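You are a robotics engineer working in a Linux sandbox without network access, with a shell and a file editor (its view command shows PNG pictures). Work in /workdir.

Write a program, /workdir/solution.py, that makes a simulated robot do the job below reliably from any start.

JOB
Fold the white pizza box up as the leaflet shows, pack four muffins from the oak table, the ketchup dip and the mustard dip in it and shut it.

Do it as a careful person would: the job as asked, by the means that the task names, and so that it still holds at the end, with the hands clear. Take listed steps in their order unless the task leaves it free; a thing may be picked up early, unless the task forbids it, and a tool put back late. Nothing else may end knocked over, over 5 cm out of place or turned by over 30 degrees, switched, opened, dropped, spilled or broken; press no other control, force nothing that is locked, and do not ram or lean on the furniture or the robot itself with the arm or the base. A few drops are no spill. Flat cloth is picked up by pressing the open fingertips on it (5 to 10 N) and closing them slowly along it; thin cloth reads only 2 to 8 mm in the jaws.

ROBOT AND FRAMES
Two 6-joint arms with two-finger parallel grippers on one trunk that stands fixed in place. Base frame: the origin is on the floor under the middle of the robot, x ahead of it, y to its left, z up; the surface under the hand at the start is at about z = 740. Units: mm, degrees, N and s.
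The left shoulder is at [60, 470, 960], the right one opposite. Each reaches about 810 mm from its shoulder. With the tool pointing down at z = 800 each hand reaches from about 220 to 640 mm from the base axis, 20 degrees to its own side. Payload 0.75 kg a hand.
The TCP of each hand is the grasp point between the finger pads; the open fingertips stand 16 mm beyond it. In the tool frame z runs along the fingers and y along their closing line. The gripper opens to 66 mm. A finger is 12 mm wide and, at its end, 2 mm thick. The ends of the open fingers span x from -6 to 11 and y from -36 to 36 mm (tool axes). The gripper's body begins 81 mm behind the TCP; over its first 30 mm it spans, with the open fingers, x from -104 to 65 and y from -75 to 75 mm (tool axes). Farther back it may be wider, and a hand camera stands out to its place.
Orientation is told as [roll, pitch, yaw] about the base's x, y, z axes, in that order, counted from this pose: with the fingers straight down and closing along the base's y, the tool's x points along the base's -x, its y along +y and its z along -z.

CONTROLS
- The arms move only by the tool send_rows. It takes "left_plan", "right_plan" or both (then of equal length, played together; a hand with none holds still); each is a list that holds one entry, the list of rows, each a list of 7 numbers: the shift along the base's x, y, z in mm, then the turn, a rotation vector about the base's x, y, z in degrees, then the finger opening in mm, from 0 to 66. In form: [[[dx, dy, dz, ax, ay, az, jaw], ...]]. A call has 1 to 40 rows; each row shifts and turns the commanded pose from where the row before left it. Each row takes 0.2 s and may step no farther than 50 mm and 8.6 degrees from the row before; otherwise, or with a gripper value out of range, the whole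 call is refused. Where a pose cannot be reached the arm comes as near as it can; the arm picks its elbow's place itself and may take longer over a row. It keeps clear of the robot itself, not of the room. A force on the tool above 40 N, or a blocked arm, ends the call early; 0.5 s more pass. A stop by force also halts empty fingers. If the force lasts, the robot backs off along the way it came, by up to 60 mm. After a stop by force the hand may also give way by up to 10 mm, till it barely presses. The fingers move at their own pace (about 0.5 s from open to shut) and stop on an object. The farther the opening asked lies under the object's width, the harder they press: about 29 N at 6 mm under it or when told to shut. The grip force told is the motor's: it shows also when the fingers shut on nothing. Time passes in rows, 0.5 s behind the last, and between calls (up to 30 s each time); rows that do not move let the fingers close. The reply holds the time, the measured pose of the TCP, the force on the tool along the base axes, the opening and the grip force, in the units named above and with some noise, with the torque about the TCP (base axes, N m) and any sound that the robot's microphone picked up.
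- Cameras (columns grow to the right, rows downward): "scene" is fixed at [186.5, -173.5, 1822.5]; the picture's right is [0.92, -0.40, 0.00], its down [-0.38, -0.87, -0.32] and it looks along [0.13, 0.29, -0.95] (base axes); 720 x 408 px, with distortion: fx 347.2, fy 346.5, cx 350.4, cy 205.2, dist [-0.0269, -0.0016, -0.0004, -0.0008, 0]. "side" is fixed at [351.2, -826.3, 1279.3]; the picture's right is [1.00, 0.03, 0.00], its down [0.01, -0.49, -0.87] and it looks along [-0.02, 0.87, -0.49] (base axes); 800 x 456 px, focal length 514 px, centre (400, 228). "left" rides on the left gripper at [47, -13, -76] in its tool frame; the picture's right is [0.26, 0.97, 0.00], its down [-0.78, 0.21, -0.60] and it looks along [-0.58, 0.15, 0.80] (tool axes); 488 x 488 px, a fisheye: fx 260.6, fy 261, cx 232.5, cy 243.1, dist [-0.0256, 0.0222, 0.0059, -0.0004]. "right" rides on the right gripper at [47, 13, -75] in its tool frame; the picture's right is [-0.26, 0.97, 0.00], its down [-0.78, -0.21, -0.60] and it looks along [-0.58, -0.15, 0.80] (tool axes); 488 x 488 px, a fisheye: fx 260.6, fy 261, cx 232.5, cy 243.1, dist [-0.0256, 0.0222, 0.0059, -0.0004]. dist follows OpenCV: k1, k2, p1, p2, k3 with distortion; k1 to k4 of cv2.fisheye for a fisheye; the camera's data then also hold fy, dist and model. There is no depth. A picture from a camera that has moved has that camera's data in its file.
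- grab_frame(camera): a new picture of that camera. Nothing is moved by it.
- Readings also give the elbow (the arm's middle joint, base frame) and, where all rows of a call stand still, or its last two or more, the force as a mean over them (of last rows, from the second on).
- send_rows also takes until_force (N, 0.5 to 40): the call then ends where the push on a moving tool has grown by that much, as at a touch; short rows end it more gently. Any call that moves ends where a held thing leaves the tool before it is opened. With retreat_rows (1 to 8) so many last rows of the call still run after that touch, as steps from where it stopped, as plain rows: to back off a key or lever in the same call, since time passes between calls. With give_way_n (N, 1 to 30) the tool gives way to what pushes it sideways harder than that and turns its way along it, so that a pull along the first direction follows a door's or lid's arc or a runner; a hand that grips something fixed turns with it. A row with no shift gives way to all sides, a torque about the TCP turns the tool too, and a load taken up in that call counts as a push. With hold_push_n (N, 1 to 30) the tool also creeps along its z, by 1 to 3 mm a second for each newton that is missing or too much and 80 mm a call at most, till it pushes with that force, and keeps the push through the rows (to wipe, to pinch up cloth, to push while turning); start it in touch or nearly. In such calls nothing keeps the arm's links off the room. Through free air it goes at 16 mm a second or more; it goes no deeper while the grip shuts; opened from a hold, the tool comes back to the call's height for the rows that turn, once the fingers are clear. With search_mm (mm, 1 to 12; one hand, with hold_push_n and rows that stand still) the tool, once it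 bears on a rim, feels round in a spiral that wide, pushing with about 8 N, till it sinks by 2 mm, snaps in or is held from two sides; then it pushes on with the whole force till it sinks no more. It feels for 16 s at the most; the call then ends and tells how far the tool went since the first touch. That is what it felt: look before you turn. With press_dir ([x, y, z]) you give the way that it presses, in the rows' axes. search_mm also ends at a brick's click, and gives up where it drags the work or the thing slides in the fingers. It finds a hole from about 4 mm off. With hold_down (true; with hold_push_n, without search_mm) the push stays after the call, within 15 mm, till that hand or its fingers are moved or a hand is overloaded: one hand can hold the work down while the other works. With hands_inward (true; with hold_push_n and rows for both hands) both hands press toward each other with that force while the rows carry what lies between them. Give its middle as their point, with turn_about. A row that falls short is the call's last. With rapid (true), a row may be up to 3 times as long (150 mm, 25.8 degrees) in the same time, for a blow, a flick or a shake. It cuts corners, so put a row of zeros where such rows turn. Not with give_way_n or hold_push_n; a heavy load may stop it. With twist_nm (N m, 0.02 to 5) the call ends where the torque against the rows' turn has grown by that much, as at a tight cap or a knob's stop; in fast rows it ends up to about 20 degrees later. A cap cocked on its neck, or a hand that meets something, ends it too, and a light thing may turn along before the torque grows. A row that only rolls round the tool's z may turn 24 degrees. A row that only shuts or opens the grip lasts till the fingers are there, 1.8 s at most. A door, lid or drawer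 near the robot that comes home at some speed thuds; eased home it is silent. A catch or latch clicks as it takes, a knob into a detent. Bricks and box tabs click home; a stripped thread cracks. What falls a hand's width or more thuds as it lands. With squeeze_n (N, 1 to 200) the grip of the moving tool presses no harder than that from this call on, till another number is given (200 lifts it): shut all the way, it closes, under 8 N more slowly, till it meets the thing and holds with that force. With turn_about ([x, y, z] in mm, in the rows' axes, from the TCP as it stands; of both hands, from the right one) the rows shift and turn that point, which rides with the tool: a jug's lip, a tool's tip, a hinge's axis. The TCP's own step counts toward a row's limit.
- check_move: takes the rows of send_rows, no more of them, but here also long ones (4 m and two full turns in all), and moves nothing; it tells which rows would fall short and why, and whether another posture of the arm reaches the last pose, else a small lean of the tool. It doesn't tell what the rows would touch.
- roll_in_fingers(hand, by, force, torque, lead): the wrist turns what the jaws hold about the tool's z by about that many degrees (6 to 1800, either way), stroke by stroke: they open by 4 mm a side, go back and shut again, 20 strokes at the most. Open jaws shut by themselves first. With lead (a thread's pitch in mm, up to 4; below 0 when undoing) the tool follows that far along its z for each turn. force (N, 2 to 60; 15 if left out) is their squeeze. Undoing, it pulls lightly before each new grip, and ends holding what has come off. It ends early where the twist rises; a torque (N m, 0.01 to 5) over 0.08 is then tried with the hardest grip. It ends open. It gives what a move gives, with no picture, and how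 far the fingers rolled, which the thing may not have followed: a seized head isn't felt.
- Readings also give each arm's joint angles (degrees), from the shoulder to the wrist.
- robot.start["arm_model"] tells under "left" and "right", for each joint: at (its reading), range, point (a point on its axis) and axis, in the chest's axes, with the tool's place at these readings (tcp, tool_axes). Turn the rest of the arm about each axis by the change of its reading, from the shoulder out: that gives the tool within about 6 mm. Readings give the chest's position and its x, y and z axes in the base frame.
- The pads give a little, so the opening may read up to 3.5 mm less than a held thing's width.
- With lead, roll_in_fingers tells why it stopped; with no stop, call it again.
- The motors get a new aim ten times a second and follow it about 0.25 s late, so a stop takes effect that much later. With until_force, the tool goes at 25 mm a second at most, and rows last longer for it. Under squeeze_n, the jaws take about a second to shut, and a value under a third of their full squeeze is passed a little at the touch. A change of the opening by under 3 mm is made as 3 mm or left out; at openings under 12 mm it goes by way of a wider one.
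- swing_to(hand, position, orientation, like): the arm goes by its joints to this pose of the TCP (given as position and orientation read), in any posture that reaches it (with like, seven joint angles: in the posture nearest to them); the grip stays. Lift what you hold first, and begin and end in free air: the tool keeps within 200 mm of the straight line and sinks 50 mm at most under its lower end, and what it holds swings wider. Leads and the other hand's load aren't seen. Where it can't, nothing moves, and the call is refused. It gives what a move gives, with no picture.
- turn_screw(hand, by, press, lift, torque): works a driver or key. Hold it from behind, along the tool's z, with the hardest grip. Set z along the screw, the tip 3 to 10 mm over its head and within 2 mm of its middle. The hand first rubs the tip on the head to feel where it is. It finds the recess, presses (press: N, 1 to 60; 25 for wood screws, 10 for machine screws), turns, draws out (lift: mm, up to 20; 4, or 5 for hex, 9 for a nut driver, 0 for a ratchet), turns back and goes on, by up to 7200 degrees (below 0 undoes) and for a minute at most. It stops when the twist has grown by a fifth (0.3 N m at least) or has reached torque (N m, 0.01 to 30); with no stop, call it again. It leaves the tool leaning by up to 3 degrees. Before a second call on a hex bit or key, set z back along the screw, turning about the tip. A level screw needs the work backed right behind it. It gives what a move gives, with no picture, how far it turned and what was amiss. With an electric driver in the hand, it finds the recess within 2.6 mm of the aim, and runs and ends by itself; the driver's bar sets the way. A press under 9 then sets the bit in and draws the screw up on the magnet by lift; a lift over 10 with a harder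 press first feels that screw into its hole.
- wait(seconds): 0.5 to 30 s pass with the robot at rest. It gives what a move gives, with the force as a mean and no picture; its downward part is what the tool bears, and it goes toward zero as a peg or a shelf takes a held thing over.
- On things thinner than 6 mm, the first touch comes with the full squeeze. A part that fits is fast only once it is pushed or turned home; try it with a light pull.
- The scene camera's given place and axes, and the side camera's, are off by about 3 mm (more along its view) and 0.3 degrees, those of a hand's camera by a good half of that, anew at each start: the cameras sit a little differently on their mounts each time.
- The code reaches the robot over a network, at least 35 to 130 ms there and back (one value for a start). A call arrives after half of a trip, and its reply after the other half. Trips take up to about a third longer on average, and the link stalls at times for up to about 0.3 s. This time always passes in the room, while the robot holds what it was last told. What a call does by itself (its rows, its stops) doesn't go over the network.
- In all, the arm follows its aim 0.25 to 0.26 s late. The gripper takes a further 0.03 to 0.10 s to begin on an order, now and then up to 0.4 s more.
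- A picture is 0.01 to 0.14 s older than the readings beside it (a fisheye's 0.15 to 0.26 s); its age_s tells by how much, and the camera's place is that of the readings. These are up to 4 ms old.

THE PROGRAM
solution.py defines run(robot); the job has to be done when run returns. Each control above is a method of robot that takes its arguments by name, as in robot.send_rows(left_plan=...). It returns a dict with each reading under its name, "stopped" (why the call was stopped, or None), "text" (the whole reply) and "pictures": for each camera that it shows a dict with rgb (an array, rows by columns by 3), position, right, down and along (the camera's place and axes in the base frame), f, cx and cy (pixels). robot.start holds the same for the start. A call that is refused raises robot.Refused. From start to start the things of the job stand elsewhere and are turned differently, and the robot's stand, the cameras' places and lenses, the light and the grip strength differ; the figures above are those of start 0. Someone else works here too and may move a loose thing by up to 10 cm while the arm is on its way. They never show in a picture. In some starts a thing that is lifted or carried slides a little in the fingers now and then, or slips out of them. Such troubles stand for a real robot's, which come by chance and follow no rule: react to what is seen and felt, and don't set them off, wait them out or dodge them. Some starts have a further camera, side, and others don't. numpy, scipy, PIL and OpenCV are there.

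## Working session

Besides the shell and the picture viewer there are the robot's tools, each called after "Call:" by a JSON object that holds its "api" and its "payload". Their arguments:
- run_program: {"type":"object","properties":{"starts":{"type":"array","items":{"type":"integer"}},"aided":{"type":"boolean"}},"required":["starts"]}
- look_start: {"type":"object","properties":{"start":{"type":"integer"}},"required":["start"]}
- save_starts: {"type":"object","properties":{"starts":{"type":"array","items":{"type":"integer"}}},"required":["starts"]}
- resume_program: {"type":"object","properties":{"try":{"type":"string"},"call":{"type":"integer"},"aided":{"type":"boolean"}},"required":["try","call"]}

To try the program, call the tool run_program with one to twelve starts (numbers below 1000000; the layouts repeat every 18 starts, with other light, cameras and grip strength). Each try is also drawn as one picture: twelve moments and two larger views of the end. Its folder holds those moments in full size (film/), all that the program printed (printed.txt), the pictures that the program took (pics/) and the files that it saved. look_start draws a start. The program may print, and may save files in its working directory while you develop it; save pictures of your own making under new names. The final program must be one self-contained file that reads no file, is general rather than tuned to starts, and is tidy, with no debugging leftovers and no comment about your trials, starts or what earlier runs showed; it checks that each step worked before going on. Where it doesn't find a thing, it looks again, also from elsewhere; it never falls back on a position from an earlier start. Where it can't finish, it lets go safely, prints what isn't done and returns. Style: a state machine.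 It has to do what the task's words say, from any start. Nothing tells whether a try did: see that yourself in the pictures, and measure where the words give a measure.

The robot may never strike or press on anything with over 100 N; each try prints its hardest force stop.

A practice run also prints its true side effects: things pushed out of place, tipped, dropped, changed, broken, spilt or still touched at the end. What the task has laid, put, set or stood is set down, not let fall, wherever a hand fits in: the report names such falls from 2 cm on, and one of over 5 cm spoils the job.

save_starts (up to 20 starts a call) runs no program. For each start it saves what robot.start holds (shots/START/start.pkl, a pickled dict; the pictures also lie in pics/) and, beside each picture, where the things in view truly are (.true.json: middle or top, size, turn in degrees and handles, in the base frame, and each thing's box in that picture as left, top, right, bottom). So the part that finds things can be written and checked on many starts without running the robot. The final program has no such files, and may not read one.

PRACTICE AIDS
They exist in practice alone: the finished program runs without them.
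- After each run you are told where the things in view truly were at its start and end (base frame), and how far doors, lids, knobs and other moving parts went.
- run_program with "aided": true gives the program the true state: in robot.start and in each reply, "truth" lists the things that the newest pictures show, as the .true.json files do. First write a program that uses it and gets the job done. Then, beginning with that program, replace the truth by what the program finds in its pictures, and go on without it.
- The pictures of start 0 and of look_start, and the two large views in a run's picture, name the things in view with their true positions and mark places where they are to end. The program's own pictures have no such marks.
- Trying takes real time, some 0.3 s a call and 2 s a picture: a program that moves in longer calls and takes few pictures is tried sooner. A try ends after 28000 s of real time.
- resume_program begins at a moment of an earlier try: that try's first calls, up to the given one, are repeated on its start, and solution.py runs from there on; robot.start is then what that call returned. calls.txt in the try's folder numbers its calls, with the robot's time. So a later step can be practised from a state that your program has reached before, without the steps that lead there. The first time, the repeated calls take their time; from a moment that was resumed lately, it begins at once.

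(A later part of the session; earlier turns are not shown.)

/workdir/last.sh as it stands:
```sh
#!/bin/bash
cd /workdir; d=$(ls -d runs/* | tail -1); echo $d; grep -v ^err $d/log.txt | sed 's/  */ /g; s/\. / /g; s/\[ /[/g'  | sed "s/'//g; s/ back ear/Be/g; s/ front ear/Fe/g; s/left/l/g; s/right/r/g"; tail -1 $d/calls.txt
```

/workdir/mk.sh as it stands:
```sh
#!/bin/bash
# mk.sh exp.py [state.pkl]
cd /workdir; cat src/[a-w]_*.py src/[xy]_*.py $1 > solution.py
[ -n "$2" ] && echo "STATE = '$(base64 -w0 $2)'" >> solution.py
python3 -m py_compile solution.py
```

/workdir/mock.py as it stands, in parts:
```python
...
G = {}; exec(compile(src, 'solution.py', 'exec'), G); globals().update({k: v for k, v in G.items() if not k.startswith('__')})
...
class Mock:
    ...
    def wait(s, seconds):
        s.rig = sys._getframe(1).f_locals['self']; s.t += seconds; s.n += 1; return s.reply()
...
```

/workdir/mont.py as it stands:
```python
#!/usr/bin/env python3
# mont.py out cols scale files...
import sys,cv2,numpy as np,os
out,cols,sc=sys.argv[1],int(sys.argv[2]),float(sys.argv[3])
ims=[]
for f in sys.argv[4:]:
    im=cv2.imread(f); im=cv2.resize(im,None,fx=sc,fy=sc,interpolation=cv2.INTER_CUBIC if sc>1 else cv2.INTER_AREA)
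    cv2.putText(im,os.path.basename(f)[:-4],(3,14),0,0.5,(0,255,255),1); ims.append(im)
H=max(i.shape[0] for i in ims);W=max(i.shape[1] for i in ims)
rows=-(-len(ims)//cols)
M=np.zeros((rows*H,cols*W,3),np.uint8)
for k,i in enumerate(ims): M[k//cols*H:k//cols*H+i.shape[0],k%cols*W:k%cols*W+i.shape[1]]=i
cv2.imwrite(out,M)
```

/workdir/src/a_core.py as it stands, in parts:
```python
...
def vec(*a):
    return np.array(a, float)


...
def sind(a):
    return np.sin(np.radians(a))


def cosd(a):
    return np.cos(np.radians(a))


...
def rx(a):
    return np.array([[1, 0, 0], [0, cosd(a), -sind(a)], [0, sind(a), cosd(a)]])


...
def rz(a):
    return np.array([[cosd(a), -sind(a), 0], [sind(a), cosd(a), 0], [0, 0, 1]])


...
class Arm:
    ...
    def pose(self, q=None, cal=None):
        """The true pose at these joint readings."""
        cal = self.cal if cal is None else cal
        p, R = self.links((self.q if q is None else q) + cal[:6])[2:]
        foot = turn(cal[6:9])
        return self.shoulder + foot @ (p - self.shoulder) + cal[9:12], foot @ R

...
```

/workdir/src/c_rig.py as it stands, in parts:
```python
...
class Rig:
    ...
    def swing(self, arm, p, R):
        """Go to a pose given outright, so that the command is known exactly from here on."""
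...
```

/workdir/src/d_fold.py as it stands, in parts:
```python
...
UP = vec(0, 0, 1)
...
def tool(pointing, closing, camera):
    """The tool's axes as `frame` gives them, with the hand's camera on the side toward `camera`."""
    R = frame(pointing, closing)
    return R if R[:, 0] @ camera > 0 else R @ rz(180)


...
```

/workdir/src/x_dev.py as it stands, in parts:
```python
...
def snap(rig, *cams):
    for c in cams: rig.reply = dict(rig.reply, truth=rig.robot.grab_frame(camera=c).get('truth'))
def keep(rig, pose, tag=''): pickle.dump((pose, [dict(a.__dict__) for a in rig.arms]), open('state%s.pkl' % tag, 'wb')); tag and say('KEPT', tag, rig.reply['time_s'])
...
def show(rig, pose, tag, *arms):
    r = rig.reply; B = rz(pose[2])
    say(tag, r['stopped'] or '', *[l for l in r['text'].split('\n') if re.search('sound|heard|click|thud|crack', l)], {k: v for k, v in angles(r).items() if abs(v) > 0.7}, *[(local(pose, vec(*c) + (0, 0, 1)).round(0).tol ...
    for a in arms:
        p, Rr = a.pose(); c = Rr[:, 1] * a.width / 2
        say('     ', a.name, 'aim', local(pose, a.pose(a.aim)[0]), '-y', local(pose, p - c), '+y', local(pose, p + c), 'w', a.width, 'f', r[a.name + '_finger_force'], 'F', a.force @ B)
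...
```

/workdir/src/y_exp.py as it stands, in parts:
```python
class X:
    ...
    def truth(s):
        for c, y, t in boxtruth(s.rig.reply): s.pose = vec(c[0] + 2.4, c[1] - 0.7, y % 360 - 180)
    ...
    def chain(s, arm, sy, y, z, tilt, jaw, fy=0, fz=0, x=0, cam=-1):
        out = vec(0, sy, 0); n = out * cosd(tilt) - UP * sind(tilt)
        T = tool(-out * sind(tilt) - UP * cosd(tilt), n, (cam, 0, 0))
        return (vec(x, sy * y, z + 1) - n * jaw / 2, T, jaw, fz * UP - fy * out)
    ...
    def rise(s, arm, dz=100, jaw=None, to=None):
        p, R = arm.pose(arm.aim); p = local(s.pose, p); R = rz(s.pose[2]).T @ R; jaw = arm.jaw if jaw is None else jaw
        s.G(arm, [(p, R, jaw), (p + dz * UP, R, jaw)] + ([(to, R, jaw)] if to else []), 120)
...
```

```bash
cd /workdir
cat > exp.py <<'EOF'
def run(robot):
    x = X(robot); L, R = x.L, x.R; x.truth()
    c = lambda *a, **k: x.chain(L, 1, *a, **k)
    def ci(y, z, tilt, jaw, **k): return c(y + jaw * cosd(tilt), z - jaw * sind(tilt), tilt, jaw, **k)
    x.G(L, [ci(80, 100, 0, 30), ci(80, 9, 0, 30)], 100, 'in')
    x.G(L, [ci(88.5, 9, 0, 30, fy=-1), ci(88.5, 9, 0, 30, fy=-6)], 10, 'push')
    x.G(L, [ci(88.5, 5, 0, 30, fy=-6, fz=-3)], 10, 'down5')
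    x.G(L, [ci(88.5, 0, 0, 30, fy=-6, fz=-3)], 10, 'down0')
    x.G(L, [ci(88.5, 0, 0, 30, fy=-10, fz=-8)], 10, 'more')
    x.G(L, [ci(82, 2, 0, 30)], 10, 'off')
    x.rise(L, 85, 30)
    T = tool(-UP, (1, 0, 0), (0, 1, 0)); B = rz(x.pose[2])
    x.G(L, [((0, 91, 95), T, 60), ((0, 91, 64), T, 60)], 100, 'above')
    for f in (0, 18):
        x.G(L, [((0, 91, 58), T, 60, (0, 0, -f))], 10, 'press %d' % f)
    x.G(L, [((0, 91, 58), T, 60), ((0, 91, 100), T, 60)], 50, 'free')
    keep(x.rig, x.pose)
EOF
./mk.sh exp.py runs/051_start4/state.pkl && python3 mock.py
```

```text
ok 12 calls 22 s
```

Call:
{"api": "resume_program", "payload": {"try": "051_start4", "call": 122, "aided": true}}

```text
start 4: the program ran to its end; ended at 458 s after 12 calls; force stops 0; side effects: sale box is still touched; picture: runs/053_start4/film.png
truly, at the start (base frame, mm): white pizza box middle [400.0, 115.0, 741.0], turned 175.0 degrees; muffin middle [606.0, 378.0, 756.0], turned 129.0 degrees; white pizza box inside top [400.0, 113.0, 743.0], turned 175.0 degrees; muffin middle [495.0, 370.0, 756.0], turned 60.0 degrees; muffin middle [330.0, 407.0, 756.0], turned -29.0 degrees; muffin middle [416.0, 418.0, 756.0], turned 14.0 degrees; ketchup dip middle [380.0, -469.0, 755.0], turned 65.0 degrees; mustard dip middle [643.0, -231.0, 755.0], turned -150.0 degrees; white pizza box inner wall middle [417.0, 303.0, 741.0], turned to -0.0 degrees (shut 90.0, open 0.0); white pizza box wall top middle [414.0, 271.0, 741.0], turned to -0.0 degrees (shut 90.0, open 0.0); white pizza box front wall middle [411.0, 240.0, 741.0], turned to -0.0 degrees (shut 90.0, open 0.0); white pizza box right front ear middle [291.0, 247.0, 741.0], turned to -0.0 degrees (shut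 90.0, open 0.0); white pizza box right back ear middle [270.0, 3.0, 741.0], turned to 0.0 degrees (shut 90.0, open 0.0); white pizza box right lid wing middle [270.0, -124.0, 741.0], turned to 0.0 degrees (shut 90.0, open 0.0); white pizza box left front ear middle [530.0, 227.0, 741.0], turned to -0.0 degrees (shut 90.0, open 0.0); white pizza box back wall middle [389.0, -10.0, 741.0], turned to -0.0 degrees (shut 90.0, open 0.0)
truly, at the end (base frame, mm): white pizza box middle [393.0, 30.0, 741.0], turned 179.0 degrees; muffin middle [606.0, 378.0, 756.0], turned 129.0 degrees; white pizza box inside top [393.0, 28.0, 743.0], turned 179.0 degrees; muffin middle [495.0, 370.0, 756.0], turned 60.0 degrees; muffin middle [330.0, 407.0, 756.0], turned -29.0 degrees; muffin middle [416.0, 418.0, 756.0], turned 14.0 degrees; ketchup dip middle [380.0, -469.0, 755.0], turned 65.0 degrees; mustard dip middle [643.0, -231.0, 755.0], turned -150.0 degrees; white pizza box back wall middle [391.0, -95.0, 742.0], turned to 0.3 degrees (shut 90.0, open 0.0); white pizza box left back ear middle [454.0, -65.0, 770.0], turned to 88.7 degrees (shut 90.0, open 0.0); white pizza box wall top middle [394.0, 124.0, 800.0], turned to 69.6 degrees (shut 90.0, open 0.0); white pizza box right back ear middle [328.0, -62.0, 771.0], turned to 89.7 degrees (shut 90.0, open 0.0); white pizza box inner wall middle [394.0, 119.0, 773.0], turned to 108.4 degrees (shut 90.0, open 0.0); white pizza box front wall middle [394.0, 127.0, 770.0], turned to 89.8 degrees (shut 90.0, open 0.0); white pizza box right front ear middle [331.0, 125.0, 771.0], turned to 89.6 degrees (shut 90.0, open 0.0); white pizza box left front ear middle [457.0, 123.0, 770.0], turned to 89.6 degrees (shut 90.0,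 open 0.0)
truly, parts that move: white pizza box inner wall turns from 90 (shut) to 0 (open) degrees: -0 at the start, -0 to 109.9 on the way, 108.4 at the end; white pizza box wall top turns from 90 (shut) to 0 (open) degrees: -0 at the start, -0 to 97.1 on the way, 69.6 at the end; white pizza box front wall turns from 90 (shut) to 0 (open) degrees: -0 at the start, -0 to 90.5 on the way, 89.8 at the end; white pizza box right front ear turns from 90 (shut) to 0 (open) degrees: -0 at the start, -0 to 93.2 on the way, 89.6 at the end; white pizza box right back ear turns from 90 (shut) to 0 (open) degrees: 0 at the start, 0 to 89.7 on the way, 89.7 at the end; white pizza box right lid wing turns from 90 (shut) to 0 (open) degrees: 0 at the start, 0 to 0 on the way, 0 at the end; white pizza box left front ear turns from 90 (shut) to 0 (open) degrees: -0 at the start, -0 to 92.3 on the way, 89.6 at the end; white pizza box back wall turns from 90 (shut) to 0 (open) degrees: -0 at the start, -0 to 0.3 on the way, 0.3 at the end
```

```bash
cd /workdir && ./last.sh
```

```text
runs/053_start4
in {front wall: 89.8, inner wall: 108.4, wall top: 69.6, lFe: 89.6, lBe: 88.8, rFe: 89.6, rBe: 89.7} ([-2.0, 1.0, -1.0], 0, 0)
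 l aim [0 95 10.] -y [-0.6 81.3 11.1] +y [-0.6 111.7 11.1] w 30.4 f 0.0 F [1.2 -1.1 2.3]
push {front wall: 89.8, inner wall: 108.4, wall top: 69.6, lFe: 89.6, lBe: 88.8, rFe: 89.6, rBe: 89.7} ([-2.0, 1.0, -1.0], 0, 0)
 l aim [-0 103.5 10 ] -y [0.7 88 10.6] +y [0.8 119.5 10.5] w 31.5 f 3.3 F [5.3 -12.6 -4.5]
down5 {front wall: 89.8, inner wall: 108.4, wall top: 69.6, lFe: 89.6, lBe: 88.8, rFe: 89.6, rBe: 89.7} ([-2.0, 1.0, -1.0], 0, 0)
 l aim [0 103.5 6 ] -y [0.4 87.7 7.5] +y [0.4 119.6 7.4] w 31.9 f 4.7 F [-4.9 -3.9 7.6]
down0 {front wall: 89.8, inner wall: 108.5, wall top: 69.6, lFe: 89.6, lBe: 88.8, rFe: 89.6, rBe: 89.7} ([-2.0, 1.0, -1.0], 0, 0)
 l aim [0 103.5 1 ] -y [-0 88.1 2.5] +y [0 120 2.6] w 31.9 f 4.3 F [-2.6 -5 8.8]
more {front wall: 89.8, inner wall: 108.7, wall top: 69.6, lBe: 88.8, lFe: 89.6, rFe: 89.6, rBe: 89.7} ([-2.0, 1.0, -1.0], 0, 0)
 l aim [0 103.5 1 ] -y [0.1 88.2 0.9] +y [0.3 120.1 1 ] w 31.9 f 5.5 F [3.9 -16.7 14.1]
off {front wall: 89.8, inner wall: 108.7, wall top: 69.5, lFe: 89.6, lBe: 88.8, rFe: 89.6, rBe: 89.7} ([-2.0, 1.0, -1.0], 0, 0)
 l aim [-0 97 3.] -y [3 79.4 7.9] +y [2.9 109.7 7.7] w 30.4 f 0.1 F [-2.2 3.2 -0.1]
above {wall top: 69.5, inner wall: 108.6, front wall: 89.8, lBe: 88.7, rBe: 89.7, rFe: 89.6, lFe: 89.6} ([-2.0, 1.0, -1.0], 0, 0)
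 l aim [0 91 64.] -y [-29.8 89.4 65.3] +y [28.7 89.4 65.2] w 58.5 f 0.1 F [1.8 -0.7 2.9]
press 0 {wall top: 69.6, inner wall: 108.5, front wall: 89.8, lBe: 88.7, rBe: 89.7, rFe: 89.6, lFe: 89.6} ([-2.0, 1.0, -1.0], 0, 0)
 l aim [-0 91 58.] -y [-29.9 89.7 60.4] +y [28.2 89.6 60.3] w 58.1 f 0.1 F [-1.6 1.6 6.8]
press 18 {wall top: 69.8, inner wall: 108.2, front wall: 89.8, lBe: 88.7, rBe: 89.7, rFe: 89.6, lFe: 89.6} ([-2.0, 1.0, -1.0], 0, 0)
 l aim [-0 91 58.] -y [-29.6 89.7 60 ] +y [28.5 89.7 60.1] w 58.1 f 0.2 F [6.5 -6.4 28.1]
free {lBe: 88.7, wall top: 69.6, rBe: 89.7, inner wall: 108.4, front wall: 89.8, rFe: 89.6, lFe: 89.6} ([-2.0, 1.0, -1.0], 0, 0)
 l aim [-0 91 100.] -y [-29.2 89 101.7] +y [29.3 88.7 101.8] w 58.5 f 0.0 F [0.4 -0.3 -4.6]
134 457.7 s send_rows
```

```bash
cd /workdir && cat > exp.py <<'EOF'
def run(robot):
    x = X(robot); L, R = x.L, x.R; x.truth()
    c = lambda *a, **k: x.chain(L, 1, *a, **k)
    def m(z, jaw, fz=0): return c(93.5 + jaw / 2, z, 0, jaw, fz=fz)
    x.G(L, [m(100, 26), m(13, 26)], 100, 'in')
    x.G(L, [m(13, 0)] * 6, 10, 'pinch', squeeze_n=17)
    x.G(L, [m(13, 0, -8)], 10, 'load')
    for z in (11, 9, 7, 5):
        x.G(L, [m(z, 0, -14)], 10, 'down %d' % z)
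    x.G(L, [m(5, 0, 0)], 10, 'unload')
    x.G(L, [m(5, 24, 0)] * 2, 10, 'open', squeeze_n=200)
    x.rise(L, 85, 24)
    T = tool(-UP, (1, 0, 0), (0, 1, 0)); B = rz(x.pose[2])
    x.G(L, [((0, 91, 95), T, 60), ((0, 91, 64), T, 60)], 100, 'above')
    for f in (0, 18):
        x.G(L, [((0, 91, 58), T, 60, (0, 0, -f))], 10, 'press %d' % f)
    x.G(L, [((0, 91, 58), T, 60), ((0, 91, 100), T, 60)], 50, 'free')
    keep(x.rig, x.pose)
EOF
./mk.sh exp.py runs/051_start4/state.pkl && python3 mock.py
```

```text
ok 15 calls 24 s
```

Call:
{"api": "resume_program", "payload": {"try": "051_start4", "call": 122, "aided": true}}

```text
start 4: the program ran to its end; ended at 461 s after 15 calls; force stops 0; side effects: sale box is still touched; picture: runs/054_start4/film.png
truly, at the start (base frame, mm): white pizza box middle [400.0, 115.0, 741.0], turned 175.0 degrees; muffin middle [606.0, 378.0, 756.0], turned 129.0 degrees; white pizza box inside top [400.0, 113.0, 743.0], turned 175.0 degrees; muffin middle [495.0, 370.0, 756.0], turned 60.0 degrees; muffin middle [330.0, 407.0, 756.0], turned -29.0 degrees; muffin middle [416.0, 418.0, 756.0], turned 14.0 degrees; ketchup dip middle [380.0, -469.0, 755.0], turned 65.0 degrees; mustard dip middle [643.0, -231.0, 755.0], turned -150.0 degrees; white pizza box inner wall middle [417.0, 303.0, 741.0], turned to -0.0 degrees (shut 90.0, open 0.0); white pizza box wall top middle [414.0, 271.0, 741.0], turned to -0.0 degrees (shut 90.0, open 0.0); white pizza box front wall middle [411.0, 240.0, 741.0], turned to -0.0 degrees (shut 90.0, open 0.0); white pizza box right front ear middle [291.0, 247.0, 741.0], turned to -0.0 degrees (shut 90.0, open 0.0); white pizza box right back ear middle [270.0, 3.0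, 741.0], turned to 0.0 degrees (shut 90.0, open 0.0); white pizza box right lid wing middle [270.0, -124.0, 741.0], turned to 0.0 degrees (shut 90.0, open 0.0); white pizza box left front ear middle [530.0, 227.0, 741.0], turned to -0.0 degrees (shut 90.0, open 0.0); white pizza box back wall middle [389.0, -10.0, 741.0], turned to -0.0 degrees (shut 90.0, open 0.0)
truly, at the end (base frame, mm): white pizza box middle [393.0, 30.0, 741.0], turned 179.0 degrees; muffin middle [606.0, 378.0, 756.0], turned 129.0 degrees; white pizza box inside top [393.0, 28.0, 743.0], turned 179.0 degrees; muffin middle [495.0, 370.0, 756.0], turned 60.0 degrees; muffin middle [330.0, 407.0, 756.0], turned -29.0 degrees; muffin middle [416.0, 418.0, 756.0], turned 14.0 degrees; ketchup dip middle [380.0, -469.0, 755.0], turned 65.0 degrees; mustard dip middle [643.0, -231.0, 755.0], turned -150.0 degrees; white pizza box back wall middle [391.0, -95.0, 742.0], turned to 0.3 degrees (shut 90.0, open 0.0); white pizza box left back ear middle [454.0, -65.0, 770.0], turned to 88.7 degrees (shut 90.0, open 0.0); white pizza box wall top middle [395.0, 123.0, 799.0], turned to 88.2 degrees (shut 90.0, open 0.0); white pizza box right back ear middle [329.0, -62.0, 770.0], turned to 89.7 degrees (shut 90.0, open 0.0); white pizza box inner wall middle [395.0, 120.0, 771.0], turned to 91.1 degrees (shut 90.0, open 0.0); white pizza box front wall middle [395.0, 127.0, 770.0], turned to 89.5 degrees (shut 90.0, open 0.0); white pizza box left front ear middle [457.0, 122.0, 770.0], turned to 89.6 degrees (shut 90.0, open 0.0); white pizza box right front ear middle [332.0, 125.0, 770.0], turned to 89.6 degrees (shut 90.0, open 0.0)
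truly, parts that move: white pizza box inner wall turns from 90 (shut) to 0 (open) degrees: -0 at the start, -0 to 108.7 on the way, 91.1 at the end; white pizza box wall top turns from 90 (shut) to 0 (open) degrees: -0 at the start, -0 to 88.2 on the way, 88.2 at the end; white pizza box front wall turns from 90 (shut) to 0 (open) degrees: -0 at the start, -0 to 89.9 on the way, 89.5 at the end; white pizza box right front ear turns from 90 (shut) to 0 (open) degrees: -0 at the start, -0 to 89.6 on the way, 89.6 at the end; white pizza box right back ear turns from 90 (shut) to 0 (open) degrees: 0 at the start, 0 to 89.7 on the way, 89.7 at the end; white pizza box right lid wing turns from 90 (shut) to 0 (open) degrees: 0 at the start, 0 to 0 on the way, 0 at the end; white pizza box left front ear turns from 90 (shut) to 0 (open) degrees: -0 at the start, -0 to 89.6 on the way, 89.6 at the end; white pizza box back wall turns from 90 (shut) to 0 (open) degrees: -0 at the start, -0 to 0.3 on the way, 0.3 at the end
```

```bash
cd /workdir && ./last.sh | sed 's/, [lr][FB]e: [0-9.]*//g'
```

```text
runs/054_start4
in {front wall: 89.8, inner wall: 108.4, wall top: 69.6} ([-2.0, 1.0, -1.0], 0, 0)
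 l aim [0 93.5 14 ] -y [-0.8 82.6 14.7] +y [-0.9 108.1 14.7] w 25.5 f 0.0 F [1.2 -1.1 2.3]
pinch {front wall: 89.9, inner wall: 108.7, wall top: 71.5} ([-2.0, 1.0, -1.0], 0, 0)
 l aim [0 93.5 14 ] -y [-2 89.9 12 ] +y [-2 98.3 12 ] w 8.4 f 21.4 F [2.8 -5.2 6.6]
load {front wall: 89.9, inner wall: 108.5, wall top: 71.6} ([-2.0, 1.0, -1.0], 0, 0)
 l aim [0 93.5 14 ] -y [-2 89.9 12 ] +y [-2 98.3 12 ] w 8.4 f 20.7 F [-4.5 2.9 8.1]
down 11 {front wall: 89.9, inner wall: 108.1, wall top: 72.1} ([-2.0, 1.0, -1.0], 0, 0)
 l aim [-0 93.5 12 ] -y [-2 89.9 11.9] +y [-2 98.3 11.9] w 8.4 f 20.7 F [-2.2 0.2 18.3]
down 9 {front wall: 89.9, inner wall: 107.1, wall top: 73.1} ([-2.0, 1.0, -1.0], 0, 0)
 l aim [-0 93.5 10 ] -y [-1.9 89.9 11.7] +y [-1.9 98.3 11.7] w 8.4 f 21.3 F [-3.5 -0.3 20.3]
down 7 {front wall: 89.9, inner wall: 106.0, wall top: 74.2} ([-2.0, 1.0, -1.0], 0, 0)
 l aim [0 93.5 8 ] -y [-1.9 89.9 11.6] +y [-1.9 98.3 11.6] w 8.4 f 21.6 F [-4.4 1.5 23.3]
down 5 {front wall: 89.9, inner wall: 104.5, wall top: 75.8} ([-2.0, 1.0, -1.0], 0, 0)
 l aim [-0 93.5 6 ] -y [-2 90 11.4] +y [-2 98.4 11.4] w 8.4 f 20.4 F [-6.3 3.2 25.1]
unload {front wall: 89.9, inner wall: 103.8, wall top: 76.5} ([-2.0, 1.0, -1.0], 0, 0)
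 l aim [-0 93.5 6 ] -y [-1.8 89.8 11.4] +y [-1.8 98.2 11.4] w 8.4 f 20.9 F [-8.3 7 -4 ]
open {inner wall: 102.5, front wall: 89.7, wall top: 76.6} ([-2.0, 1.0, -1.0], 0, 0)
 l aim [-0 93.5 6 ] -y [3.9 79 13.6] +y [3.8 103.3 13.4] w 24.3 f 0.0 F [-1.5 1.2 -0.9]
above {wall top: 76.7, inner wall: 102.4, front wall: 89.7} ([-2.0, 1.0, -1.0], 0, 0)
 l aim [0 91 64.] -y [-30.1 90.4 63.2] +y [30.3 89.9 63 ] w 60.4 f 0.1 F [0.5 -1 2.9]
press 0 {wall top: 78.9, inner wall: 100.2, front wall: 89.6} ([-2.0, 1.0, -1.0], 0, 0)
 l aim [-0 91 58.] -y [-29.8 90.6 59.3] +y [30.6 90.1 59.3] w 60.4 f 0.0 F [0.9 -1 5.3]
 >> heard: click, click
press 18 heard: click, click {wall top: 87.4, inner wall: 91.9, front wall: 89.6} ([-2.0, 1.0, -1.0], 0, 0)
 l aim [-0 91 58.] -y [-29.8 90.4 58 ] +y [30.6 89.9 58.2] w 60.4 f 0.0 F [6.4 -6.1 21.1]
free {lBe: 88.7, wall top: 88.2, inner wall: 91.1, front wall: 89.5} ([-2.0, 1.0, -1.0], 0, 0)
 l aim [-0 91 100.] -y [-29.2 89.3 101.3] +y [31.2 89 101.6] w 60.4 f 0.1 F [0.2 0.1 -5.8]
137 461.1 s send_rows
```

```bash
cd /workdir
cat >> src/y_exp.py <<'EOF'
    def tipkey(s, arm, y, z, lean, fy=0, fz=0, x=0, jaw=0, cam=-1):
        return (vec(x, y, z), tool(vec(0, arm.sign * sind(lean), -cosd(lean)), (0, cosd(lean), arm.sign * sind(lean)), (cam, 0, 0)), jaw, vec(0, fy, fz))
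    def rim(s, f=20, lean=20, jaw=56, cam=1):
        T = tool(vec(0, -sind(lean), -cosd(lean)), (1, 0, 0), (0, cam, 0)); p = vec(0, 93.3 - 5 * cosd(lean), 58 + 5.5 * sind(lean))
        s.G(s.L, [(p + 40 * UP, T, jaw), (p + 6 * UP, T, jaw)], 150); s.G(s.L, [(p, T, jaw), (p, T, jaw, (0, 0, -f))], 20, 'rim')
        s.up[s.L] = [(p, T, jaw), (p + 50 * UP, T, jaw)]
EOF
cat > exp.py <<'EOF'
def run(robot):
    x = X(robot); L, R = x.L, x.R; x.truth()
    x.rim()
    k = lambda *a, **kw: x.tipkey(R, *a, **kw)
    x.G(R, [k(-65, 2, 35), k(-65, 100, 35), k(-394, 70, 25)], 120)
    p, Rr = R.pose(R.aim); x.rig.swing(R, p, Rr)
    x.G(R, [k(-394, 5, 25)], 100, 'above')
    x.G(R, [k(-394, -1.5, 25), k(-394, -1.5, 25, 0, -4)], 15, 'landed')
    F = 6
    x.G(R, [k(-387, -1.5, 25, 2, -4), k(-387, -1.5, 25, F, -4)], 15, 'in')
    arc = lambda a, r, lean, f=0, fz=0: k(-96.6 - r * cosd(a), r * sind(a) - 1.5, lean, f * cosd(a), fz - f * sind(a))
    x.G(R, [arc(a, 290, 25, F, min(4 * a - 3, 0.5)) for a in (0.3, 0.6, 1, 2, 3, 5)], 25, 'lift5')
    x.G(R, [arc(a, 290, l, F) for a, l in ((8, 30), (11, 40), (14, 52), (17, 65))], 40, 'lift17')
    x.G(R, [arc(18, 280, 68, 2), arc(20, 268, 68, 1)], 30, 'under'); snap(x.rig, 'side')
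    x.G(R, [arc(a, r, 68) for a, r in ((30, 266), (40, 264), (50, 262), (60, 258))], 80, '60')
    x.G(R, [k(-195, 205, 68), k(-170, 160, 66), k(-150, 115, 62)], 60, 'slide'); snap(x.rig, 'side')
    x.G(R, [k(-128, 75, 58, 1), k(-112, 52, 55, 2), k(-99, 45, 50, 6)], 40, 'up')
    x.rig.wait(20); show(x.rig, x.pose, 'held', R); snap(x.rig, 'side')
    x.G(R, [k(-99, 45, 50, 0), k(-120, 42, 60), k(-150, 45, 66), k(-230, 70, 68), k(-330, 110, 68)], 60, 'free'); snap(x.rig, 'side')
    keep(x.rig, x.pose)
EOF
./mk.sh exp.py runs/052_start4/state.pkl && python3 mock.py
```

```text
ok 16 calls 58 s
```

Call:
{"api": "resume_program", "payload": {"try": "052_start4", "call": 145, "aided": true}}

```text
start 4: the program ran to its end; ended at 540 s after 20 calls; force stops 0; side effects: sale box roll is still touched; picture: runs/055_start4/film.png
truly, at the start (base frame, mm): white pizza box middle [400.0, 115.0, 741.0], turned 175.0 degrees; muffin middle [606.0, 378.0, 756.0], turned 129.0 degrees; white pizza box inside top [400.0, 113.0, 743.0], turned 175.0 degrees; muffin middle [495.0, 370.0, 756.0], turned 60.0 degrees; muffin middle [330.0, 407.0, 756.0], turned -29.0 degrees; muffin middle [416.0, 418.0, 756.0], turned 14.0 degrees; ketchup dip middle [380.0, -469.0, 755.0], turned 65.0 degrees; mustard dip middle [643.0, -231.0, 755.0], turned -150.0 degrees; white pizza box inner wall middle [417.0, 303.0, 741.0], turned to -0.0 degrees (shut 90.0, open 0.0); white pizza box wall top middle [414.0, 271.0, 741.0], turned to -0.0 degrees (shut 90.0, open 0.0); white pizza box front wall middle [411.0, 240.0, 741.0], turned to -0.0 degrees (shut 90.0, open 0.0); white pizza box right front ear middle [291.0, 247.0, 741.0], turned to -0.0 degrees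 (shut 90.0, open 0.0); white pizza box right back ear middle [270.0, 3.0, 741.0], turned to 0.0 degrees (shut 90.0, open 0.0); white pizza box right lid wing middle [270.0, -124.0, 741.0], turned to 0.0 degrees (shut 90.0, open 0.0); white pizza box left front ear middle [530.0, 227.0, 741.0], turned to -0.0 degrees (shut 90.0, open 0.0); white pizza box back wall middle [389.0, -10.0, 741.0], turned to -0.0 degrees (shut 90.0, open 0.0)
truly, at the end (base frame, mm): white pizza box middle [392.0, 31.0, 742.0], turned 179.0 degrees; muffin middle [606.0, 378.0, 756.0], turned 129.0 degrees; white pizza box inside top [392.0, 29.0, 744.0], turned 179.0 degrees; muffin middle [495.0, 370.0, 756.0], turned 60.0 degrees; muffin middle [330.0, 407.0, 756.0], turned -29.0 degrees; muffin middle [416.0, 418.0, 756.0], turned 14.0 degrees; ketchup dip middle [380.0, -469.0, 755.0], turned 65.0 degrees; mustard dip middle [643.0, -231.0, 755.0], turned -150.0 degrees; white pizza box wall top middle [394.0, 125.0, 798.0], turned to 91.4 degrees (shut 90.0, open 0.0); white pizza box inner wall middle [394.0, 121.0, 770.0], turned to 87.9 degrees (shut 90.0, open 0.0); white pizza box front wall middle [394.0, 128.0, 770.0], turned to 89.5 degrees (shut 90.0, open 0.0); white pizza box right front ear middle [331.0, 126.0, 770.0], turned to 89.6 degrees (shut 90.0, open 0.0); white pizza box lid flap middle [385.0, -330.0, 742.0], turned to 0.2 degrees (shut 90.0, open 0.0); white pizza box right side middle [300.0, 33.0, 771.0], turned to 89.4 degrees (shut 90.0, open 0.0); white pizza box left side middle [484.0, 30.0, 771.0], turned to 89.4 degrees (shut 90.0, open 0.0); white pizza box lid middle [387.0, -214.0, 742.0], turned to 0.2 degrees (shut 90.0, open 0.0)
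truly, parts that move: white pizza box inner wall turns from 90 (shut) to 0 (open) degrees: -0 at the start, -0 to 100.9 on the way, 87.9 at the end; white pizza box wall top turns from 90 (shut) to 0 (open) degrees: -0 at the start, -0 to 91.4 on the way, 91.4 at the end; white pizza box front wall turns from 90 (shut) to 0 (open) degrees: -0 at the start, -0 to 90.4 on the way, 89.5 at the end; white pizza box right front ear turns from 90 (shut) to 0 (open) degrees: -0 at the start, -0 to 90.7 on the way, 89.6 at the end; white pizza box right back ear turns from 90 (shut) to 0 (open) degrees: 0 at the start, 0 to 89.7 on the way, 89.6 at the end; white pizza box right lid wing turns from 90 (shut) to 0 (open) degrees: 0 at the start, 0 to 0 on the way, 0 at the end; white pizza box left front ear turns from 90 (shut) to 0 (open) degrees: -0 at the start, -0 to 90 on the way, 89.6 at the end; white pizza box back wall turns from 90 (shut) to 0 (open) degrees: -0 at the start, -0.9 to 0.2 on the way, -0.9 at the end
```

```bash
cd /workdir && ./last.sh; python3 mont.py tmp/m.png 2 0.8 $(ls -d runs/* | tail -1)/pics/*side.png
```

```text
runs/055_start4
rim {wall top: 91.2, inner wall: 88.1, front wall: 89.5, lBe: 88.7, rBe: 89.6, rFe: 89.6, lFe: 89.6} ([-2.0, 1.0, -1.0], 0, 0)
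 l aim [0 88.6 59.9] -y [-29.3 89.4 59 ] +y [27.3 89.3 59.1] w 56.6 f 0.0 F [5.8 -5.2 27.8]
above {wall top: 91.2, inner wall: 88.0, front wall: 89.5, rFe: 89.6, lFe: 89.6, r side: 89.3, l side: 89.3} ([-2.0, 1.0, 0.0], 0, 0)
 r aim [0 -394 5.] -y [-1.8 -393.9 4.7] +y [-1.8 -393.9 4.7] w 0.0 f 23.9 F [-2.2 0.7 3.5]
landed {wall top: 91.2, inner wall: 88.0, front wall: 89.5, rFe: 89.6, lFe: 89.6, r side: 89.3, l side: 89.3} ([-2.0, 1.0, 0.0], 0, 0)
 r aim [0 -394 -1.5] -y [-3.3 -394 -2.5] +y [-3.3 -394 -2.5] w 0.0 f 23.3 F [-5.4 -1 10.8]
in {wall top: 91.3, inner wall: 88.0, front wall: 89.5, rFe: 89.6, lFe: 89.6, r side: 89.3, l side: 89.3} ([-3.0, 1.0, 0.0], 0, 1)
 r aim [0 -387 -1.5] -y [-2.9 -393.5 -2.5] +y [-2.9 -393.5 -2.5] w 0.0 f 23.4 F [-10.2 -19.3 22.8]
lift5 {wall top: 91.3, inner wall: 88.0, front wall: 89.5, rFe: 89.6, lFe: 89.6, r side: 89.3, l side: 89.3} ([-2.0, 1.0, 0.0], 0, 0)
 r aim [0 -385.5 23.8] -y [2.2 -379.8 25 ] +y [2.2 -379.8 25 ] w 0.0 f 22.7 F [4.4 0.3 -6.2]
lift17 {wall top: 91.3, inner wall: 88.0, front wall: 89.5, rFe: 89.6, lFe: 89.6, r side: 89.3, l side: 89.3} ([-3.0, 1.0, 0.0], 0, 0)
 r aim [0 -373.9 83.3] -y [-2 -370 82.4] +y [-2 -370 82.4] w 0.0 f 23.6 F [-4.4 2 3.4]
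under {wall top: 91.3, inner wall: 88.0, front wall: 89.5, rFe: 89.6, lFe: 89.6, r side: 89.3, l side: 89.3} ([-3.0, 1.0, 0.0], 0, 0)
 r aim [-0 -348.4 90.2] -y [0.8 -347.5 90 ] +y [0.8 -347.5 90 ] w 0.0 f 24.0 F [6.9 -2 -6.6]
60 {wall top: 91.3, inner wall: 88.0, front wall: 89.5, rFe: 89.6, lFe: 89.6, r side: 89.3, l side: 89.3, rBe: 89.6} ([-3.0, 1.0, 0.0], 0, 0)
 r aim [0 -225.6 221.9] -y [0.1 -226.9 221.3] +y [0.1 -226.9 221.3] w 0.0 f 24.0 F [-0.4 -1.4 -6 ]
slide {wall top: 91.3, inner wall: 88.0, front wall: 89.5, rFe: 89.6, lFe: 89.6, back wall: -0.9, lBe: 88.7, r side: 89.3} ([-3.0, 2.0, 0.0], 0, 0)
 r aim [0 -150 115.] -y [0.2 -151.3 114.1] +y [0.2 -151.3 114.1] w 0.0 f 23.8 F [-6.1 -3.5 2.6]
up {wall top: 91.3, inner wall: 88.0, front wall: 89.5, back wall: -0.9, lBe: 88.7, rBe: 89.6, rFe: 89.6, lFe: 89.6} ([-3.0, 2.0, 0.0], 0, 0)
 r aim [-0 -99 45.] -y [-3.5 -93.6 47.6] +y [-3.5 -93.6 47.6] w 0.0 f 23.3 F [-6.7 -6.3 4.4]
held {wall top: 91.4, inner wall: 87.9, front wall: 89.5, back wall: -0.9, lBe: 88.7, rBe: 89.6, rFe: 89.6, lFe: 89.6} ([-3.0, 2.0, 0.0], 0, 0)
 r aim [-0 -99 45.] -y [-2.5 -92.2 46.3] +y [-2.5 -92.2 46.3] w 0.0 f 24.1 F [-1 -1.7 2.3]
free {wall top: 91.4, inner wall: 87.9, front wall: 89.5, rFe: 89.6, lFe: 89.6, r side: 89.4, l side: 89.4} ([-3.0, 2.0, 0.0], 0, 0)
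 r aim [0 -330 110.] -y [-0.6 -328.8 108.9] +y [-0.6 -328.8 108.9] w 0.0 f 23.8 F [4.2 0.5 -7.4]
165 540.0 s grab_frame
```

View /workdir/tmp/m.png

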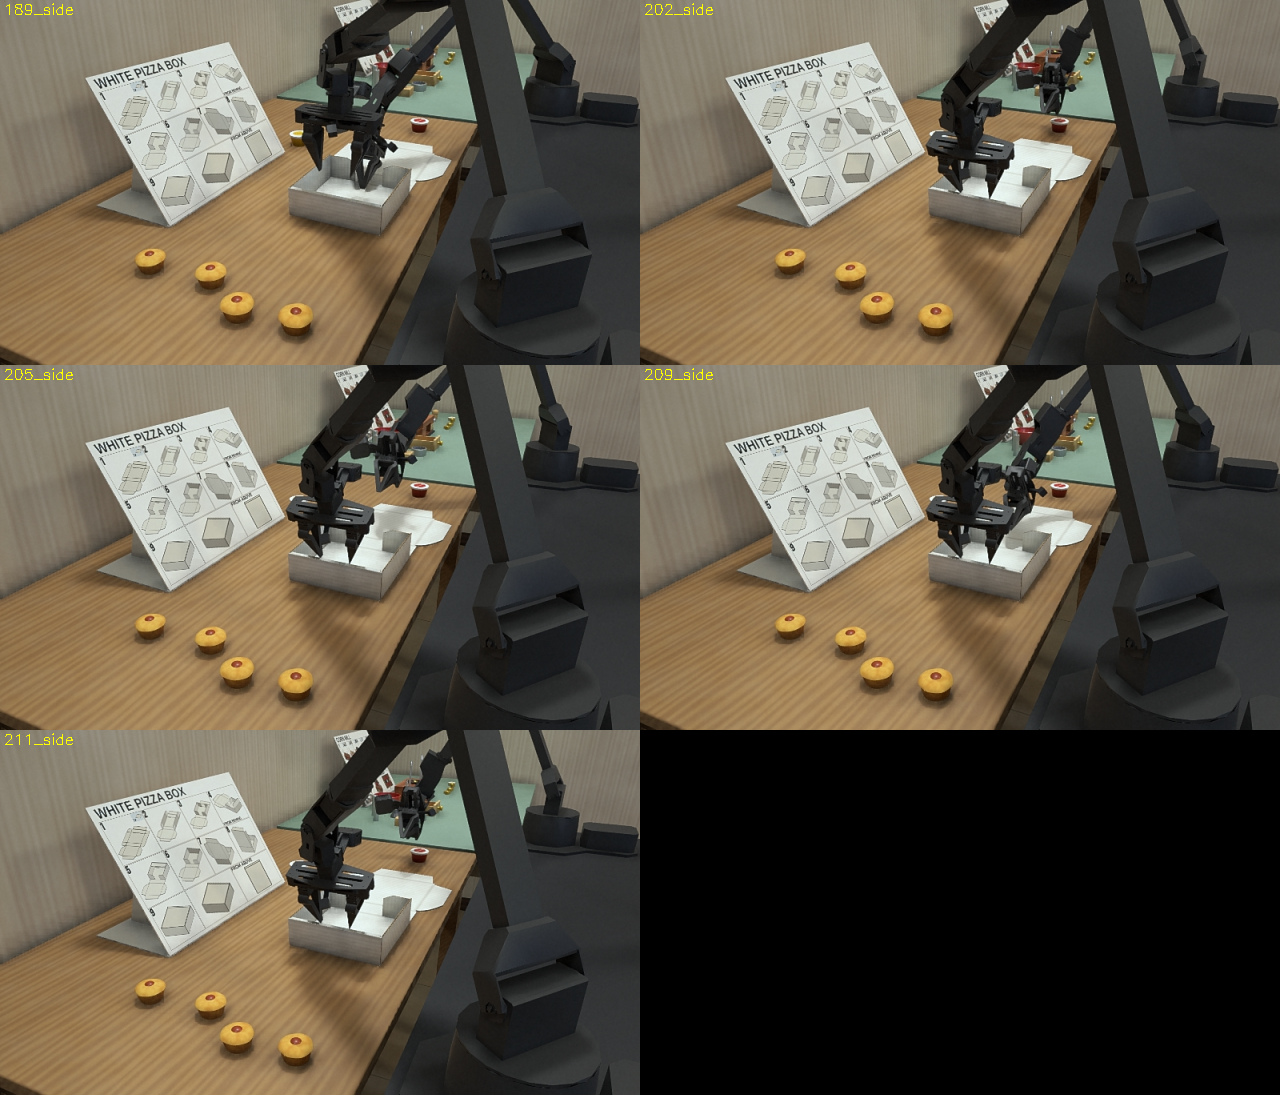

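```bash
cd /workdir
cat >> src/y_exp.py <<'EOF'
    def wallkey(s, beta=0, jaw=0, z=25, cam=-1):
        T = rx(-beta); pivot = vec(0, 98, -3)
        return (pivot + T @ (vec(0, 93.3, z) - pivot), T @ tool(-UP, (0, 1, 0), (cam, 0, 0)), jaw)
EOF
cat > exp.py <<'EOF'
def run(robot):
    x = X(robot); L, R = x.L, x.R; x.truth()
    k = lambda *a, **kw: x.tipkey(R, *a, **kw); w = x.wallkey
    x.G(L, [w(0, 34, 90), w(0, 34)], 100); x.G(L, [w(0, 0)] * 5, 50, 'grip')
    x.G(R, [k(-65, 2, 35), k(-65, 100, 35), k(-410, 100, 50)], 120)
    p, Rr = R.pose(R.aim); x.rig.swing(R, p, Rr)
    x.G(R, [k(-420, 90, 68)], 100, 'ready')
    x.G(L, [w(b) for b in range(2, 21, 2)], 30, 'tilt'); snap(x.rig, 'side')
    x.G(R, [k(-335, 95, 68)], 60, 'under')
    x.G(L, [w(b) for b in range(18, -1, -2)], 30, 'level'); snap(x.rig, 'side')
    arc = lambda a, r, lean, f=0, fz=0: k(-96.6 - r * cosd(a), r * sind(a) - 1.5, lean, f * cosd(a), fz - f * sind(a))
    x.G(R, [arc(a, r, 68) for a, r in ((30, 260), (40, 260), (50, 260), (60, 256))], 80, '60')
    x.G(R, [k(-195, 205, 68), k(-170, 160, 66), k(-150, 115, 62)], 60, 'slide'); snap(x.rig, 'side')
    x.G(R, [k(-128, 75, 58, 1), k(-112, 52, 55, 2), k(-99, 45, 50, 6)], 40, 'up')
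    x.rig.wait(20); show(x.rig, x.pose, 'held', R); snap(x.rig, 'side')
    x.G(R, [k(-99, 45, 50, 0), k(-120, 42, 60), k(-150, 45, 66), k(-230, 70, 68), k(-330, 110, 68)], 60, 'free'); snap(x.rig, 'side')
    keep(x.rig, x.pose)
EOF
./mk.sh exp.py runs/052_start4/state.pkl && python3 mock.py
cat > last.sh <<'EOF'
#!/bin/bash
cd /workdir; d=$(ls -d runs/* | tail -1); echo $d; grep -v ^err $d/log.txt | sed 's/  */ /g; s/\. / /g; s/\[ /[/g'  | sed "s/'//g; s/ back ear/Be/g; s/ front ear/Fe/g; s/left/l/g; s/right/r/g" | sed -E "s/($1): [-0-9.]+,? ?//g"; tail -1 $d/calls.txt
EOF
cat > pm.sh <<'EOF'
#!/bin/bash
# pm.sh cam cols scale [crop x0 y0 x1 y1]: montage of the last run's own pictures
cd /workdir; python3 - "$@" <<'P'
import sys, glob, cv2, numpy as np, os
cam, cols, sc = sys.argv[1], int(sys.argv[2]), float(sys.argv[3]); crop = [int(v) for v in sys.argv[4:8]]
d = sorted(glob.glob('runs/*'))[-1]
fs = sorted(glob.glob(d + '/pics/*_%s.png' % cam), key=lambda f: int(os.path.basename(f).split('_')[0]))[int(os.environ.get('SKIP', 1)):]
ims = []
for f in fs:
    im = cv2.imread(f)
    if crop: im = im[crop[1]:crop[3], crop[0]:crop[2]]
    im = cv2.resize(im, None, fx=sc, fy=sc, interpolation=cv2.INTER_AREA if sc < 1 else cv2.INTER_CUBIC)
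    cv2.putText(im, os.path.basename(f)[:-4], (2, 12), 0, 0.45, (0, 255, 255), 1); ims.append(im)
while len(ims) % cols: ims.append(ims[0] * 0)
cv2.imwrite('tmp/m.png', np.vstack([np.hstack(ims[i:i + cols]) for i in range(0, len(ims), cols)]))
P
EOF
chmod +x pm.sh
```

```text
ok 14 calls 60 s
```

Call:
{"api": "resume_program", "payload": {"try": "052_start4", "call": 145, "aided": true}}

```text
start 4: the program ran to its end; ended at 541 s after 19 calls; force stops 0; side effects: sale box front is still touched; sale box inner is still touched; picture: runs/056_start4/film.png
truly, at the start (base frame, mm): white pizza box middle [400.0, 115.0, 741.0], turned 175.0 degrees; muffin middle [606.0, 378.0, 756.0], turned 129.0 degrees; white pizza box inside top [400.0, 113.0, 743.0], turned 175.0 degrees; muffin middle [495.0, 370.0, 756.0], turned 60.0 degrees; muffin middle [330.0, 407.0, 756.0], turned -29.0 degrees; muffin middle [416.0, 418.0, 756.0], turned 14.0 degrees; ketchup dip middle [380.0, -469.0, 755.0], turned 65.0 degrees; mustard dip middle [643.0, -231.0, 755.0], turned -150.0 degrees; white pizza box inner wall middle [417.0, 303.0, 741.0], turned to -0.0 degrees (shut 90.0, open 0.0); white pizza box wall top middle [414.0, 271.0, 741.0], turned to -0.0 degrees (shut 90.0, open 0.0); white pizza box front wall middle [411.0, 240.0, 741.0], turned to -0.0 degrees (shut 90.0, open 0.0); white pizza box right front ear middle [291.0, 247.0, 741.0], turned to -0.0 degrees (shut 90.0, open 0.0); white pizza box right back ear middle [270.0, 3.0, 741.0], turned to 0.0 degrees (shut 90.0, open 0.0); white pizza box right lid wing middle [270.0, -124.0, 741.0], turned to 0.0 degrees (shut 90.0, open 0.0); white pizza box left front ear middle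 [530.0, 227.0, 741.0], turned to -0.0 degrees (shut 90.0, open 0.0); white pizza box back wall middle [389.0, -10.0, 741.0], turned to -0.0 degrees (shut 90.0, open 0.0)
truly, at the end (base frame, mm): white pizza box middle [396.0, 31.0, 741.0], turned 179.0 degrees; muffin middle [606.0, 378.0, 756.0], turned 129.0 degrees; white pizza box inside top [396.0, 29.0, 743.0], turned 179.0 degrees; muffin middle [495.0, 370.0, 756.0], turned 60.0 degrees; muffin middle [330.0, 407.0, 756.0], turned -29.0 degrees; muffin middle [416.0, 418.0, 756.0], turned 14.0 degrees; ketchup dip middle [380.0, -469.0, 755.0], turned 65.0 degrees; mustard dip middle [643.0, -231.0, 755.0], turned -150.0 degrees; white pizza box inner wall middle [397.0, 121.0, 770.0], turned to 89.8 degrees (shut 90.0, open 0.0); white pizza box front wall middle [397.0, 127.0, 770.0], turned to 90.2 degrees (shut 90.0, open 0.0); white pizza box wall top middle [397.0, 123.0, 798.0], turned to 90.7 degrees (shut 90.0, open 0.0); white pizza box lid flap middle [393.0, -282.0, 893.0], turned to 0.9 degrees (shut 90.0, open 0.0); white pizza box left side middle [488.0, 30.0, 770.0], turned to 89.3 degrees (shut 90.0, open 0.0); white pizza box lid middle [394.0, -188.0, 827.0], turned to -0.8 degrees (shut 90.0, open 0.0); white pizza box right side middle [304.0, 32.0, 770.0], turned to 89.3 degrees (shut 90.0, open 0.0); white pizza box left lid wing middle [503.0, -192.0, 829.0], turned to 0.2 degrees (shut 90.0, open 0.0)
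truly, parts that move: white pizza box inner wall turns from 90 (shut) to 0 (open) degrees: -0 at the start, -0 to 89.8 on the way, 89.8 at the end; white pizza box wall top turns from 90 (shut) to 0 (open) degrees: -0 at the start, -0 to 91.4 on the way, 90.7 at the end; white pizza box front wall turns from 90 (shut) to 0 (open) degrees: -0 at the start, -0 to 90.3 on the way, 90.2 at the end; white pizza box right front ear turns from 90 (shut) to 0 (open) degrees: -0 at the start, -0 to 89.9 on the way, 89.8 at the end; white pizza box right back ear turns from 90 (shut) to 0 (open) degrees: 0 at the start, 0 to 90.1 on the way, 90.1 at the end; white pizza box right lid wing turns from 90 (shut) to 0 (open) degrees: 0 at the start, 0 to 0 on the way, 0 at the end; white pizza box left front ear turns from 90 (shut) to 0 (open) degrees: -0 at the start, -0 to 89.9 on the way, 89.8 at the end; white pizza box back wall turns from 90 (shut) to 0 (open) degrees: -0 at the start, -0 to 90.4 on the way, 90.4 at the end
```

```bash
cd /workdir && ./last.sh '[lr][FB]e|wall top|inner wall|front wall'; ./pm.sh side 3 1 300 0 680 320
```

```text
runs/056_start4
grip {} ([-2.0, 1.0, -1.0], 0, 0)
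 l aim [0 93.3 25 ] -y [-0.1 89.6 24.1] +y [-0.1 98 24.1] w 8.4 f 33.5 F [2.1 -2.2 8 ]
ready {l side: 89.3, r side: 89.3} ([-2.0, 1.0, -1.0], 0, 0)
 r aim [-0 -420 90.] -y [-0.4 -421.5 89.9] +y [-0.4 -421.5 89.9] w 0.0 f 23.4 F [-5.9 3 2.8]
tilt {l side: 89.3, r side: 89.3} ([-5.0, 8.0, 31.0], 0, 19)
 l aim [-0 103.2 24.9] -y [-1.3 100.2 25.4] +y [-1.3 108.1 22.5] w 8.4 f 33.5 F [8.2 -5.5 -5.1]
under {lid: -1.4, l side: 89.3} ([-4.0, 8.0, 32.0], 0, 19)
 r aim [-0 -335 95.] -y [0.9 -335.1 95.5] +y [0.9 -335.1 95.5] w 0.0 f 23.4 F [7 -1.6 -5.5]
level {lid flap: 2.4, lid: 12.2, l side: 89.3} ([-2.0, -1.0, 1.0], 0, 1)
 l aim [0 93.3 25 ] -y [0.4 87.9 24.7] +y [0.4 96.3 24.7] w 8.4 f 33.1 F [-6.8 6 1.8]
60 {lid flap: 2.5, lid: 13.5, l side: 89.3} ([-1.0, -1.0, 1.0], 0, 1)
 r aim [0 -224.6 220.2] -y [0.2 -226 219.6] +y [0.2 -226 219.6] w 0.0 f 23.1 F [-0.4 -1.3 -5.3]
slide {lid: 8.3, back wall: 61.6} ([-1.0, -1.0, 0.0], 0, 0)
 r aim [0 -150 115.] -y [0.1 -151.5 112.8] +y [0.1 -151.5 112.8] w 0.0 f 24.0 F [-6.8 -6.6 1.9]
up {back wall: 90.4, } ([-0.0, 1.0, 0.0], 0, 0)
 r aim [-0 -99 45.] -y [0.3 -98.7 45.3] +y [0.3 -98.7 45.3] w 0.0 f 23.7 F [-6.5 -12 4.5]
held {back wall: 90.4, } ([1.0, 2.0, -1.0], 0, 0)
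 r aim [-0 -99 45.] -y [1.9 -97.2 44.6] +y [1.9 -97.2 44.6] w 0.0 f 23.6 F [-1.1 -9.4 4.1]
free {lid flap: 0.9, l side: 89.3, lid: -0.8} ([1.0, 2.0, -1.0], 0, 0)
 r aim [0 -330 110.] -y [0.6 -329.3 108.2] +y [0.6 -329.3 108.2] w 0.0 f 23.0 F [4.2 0.3 -6.5]
164 541.1 s grab_frame
```

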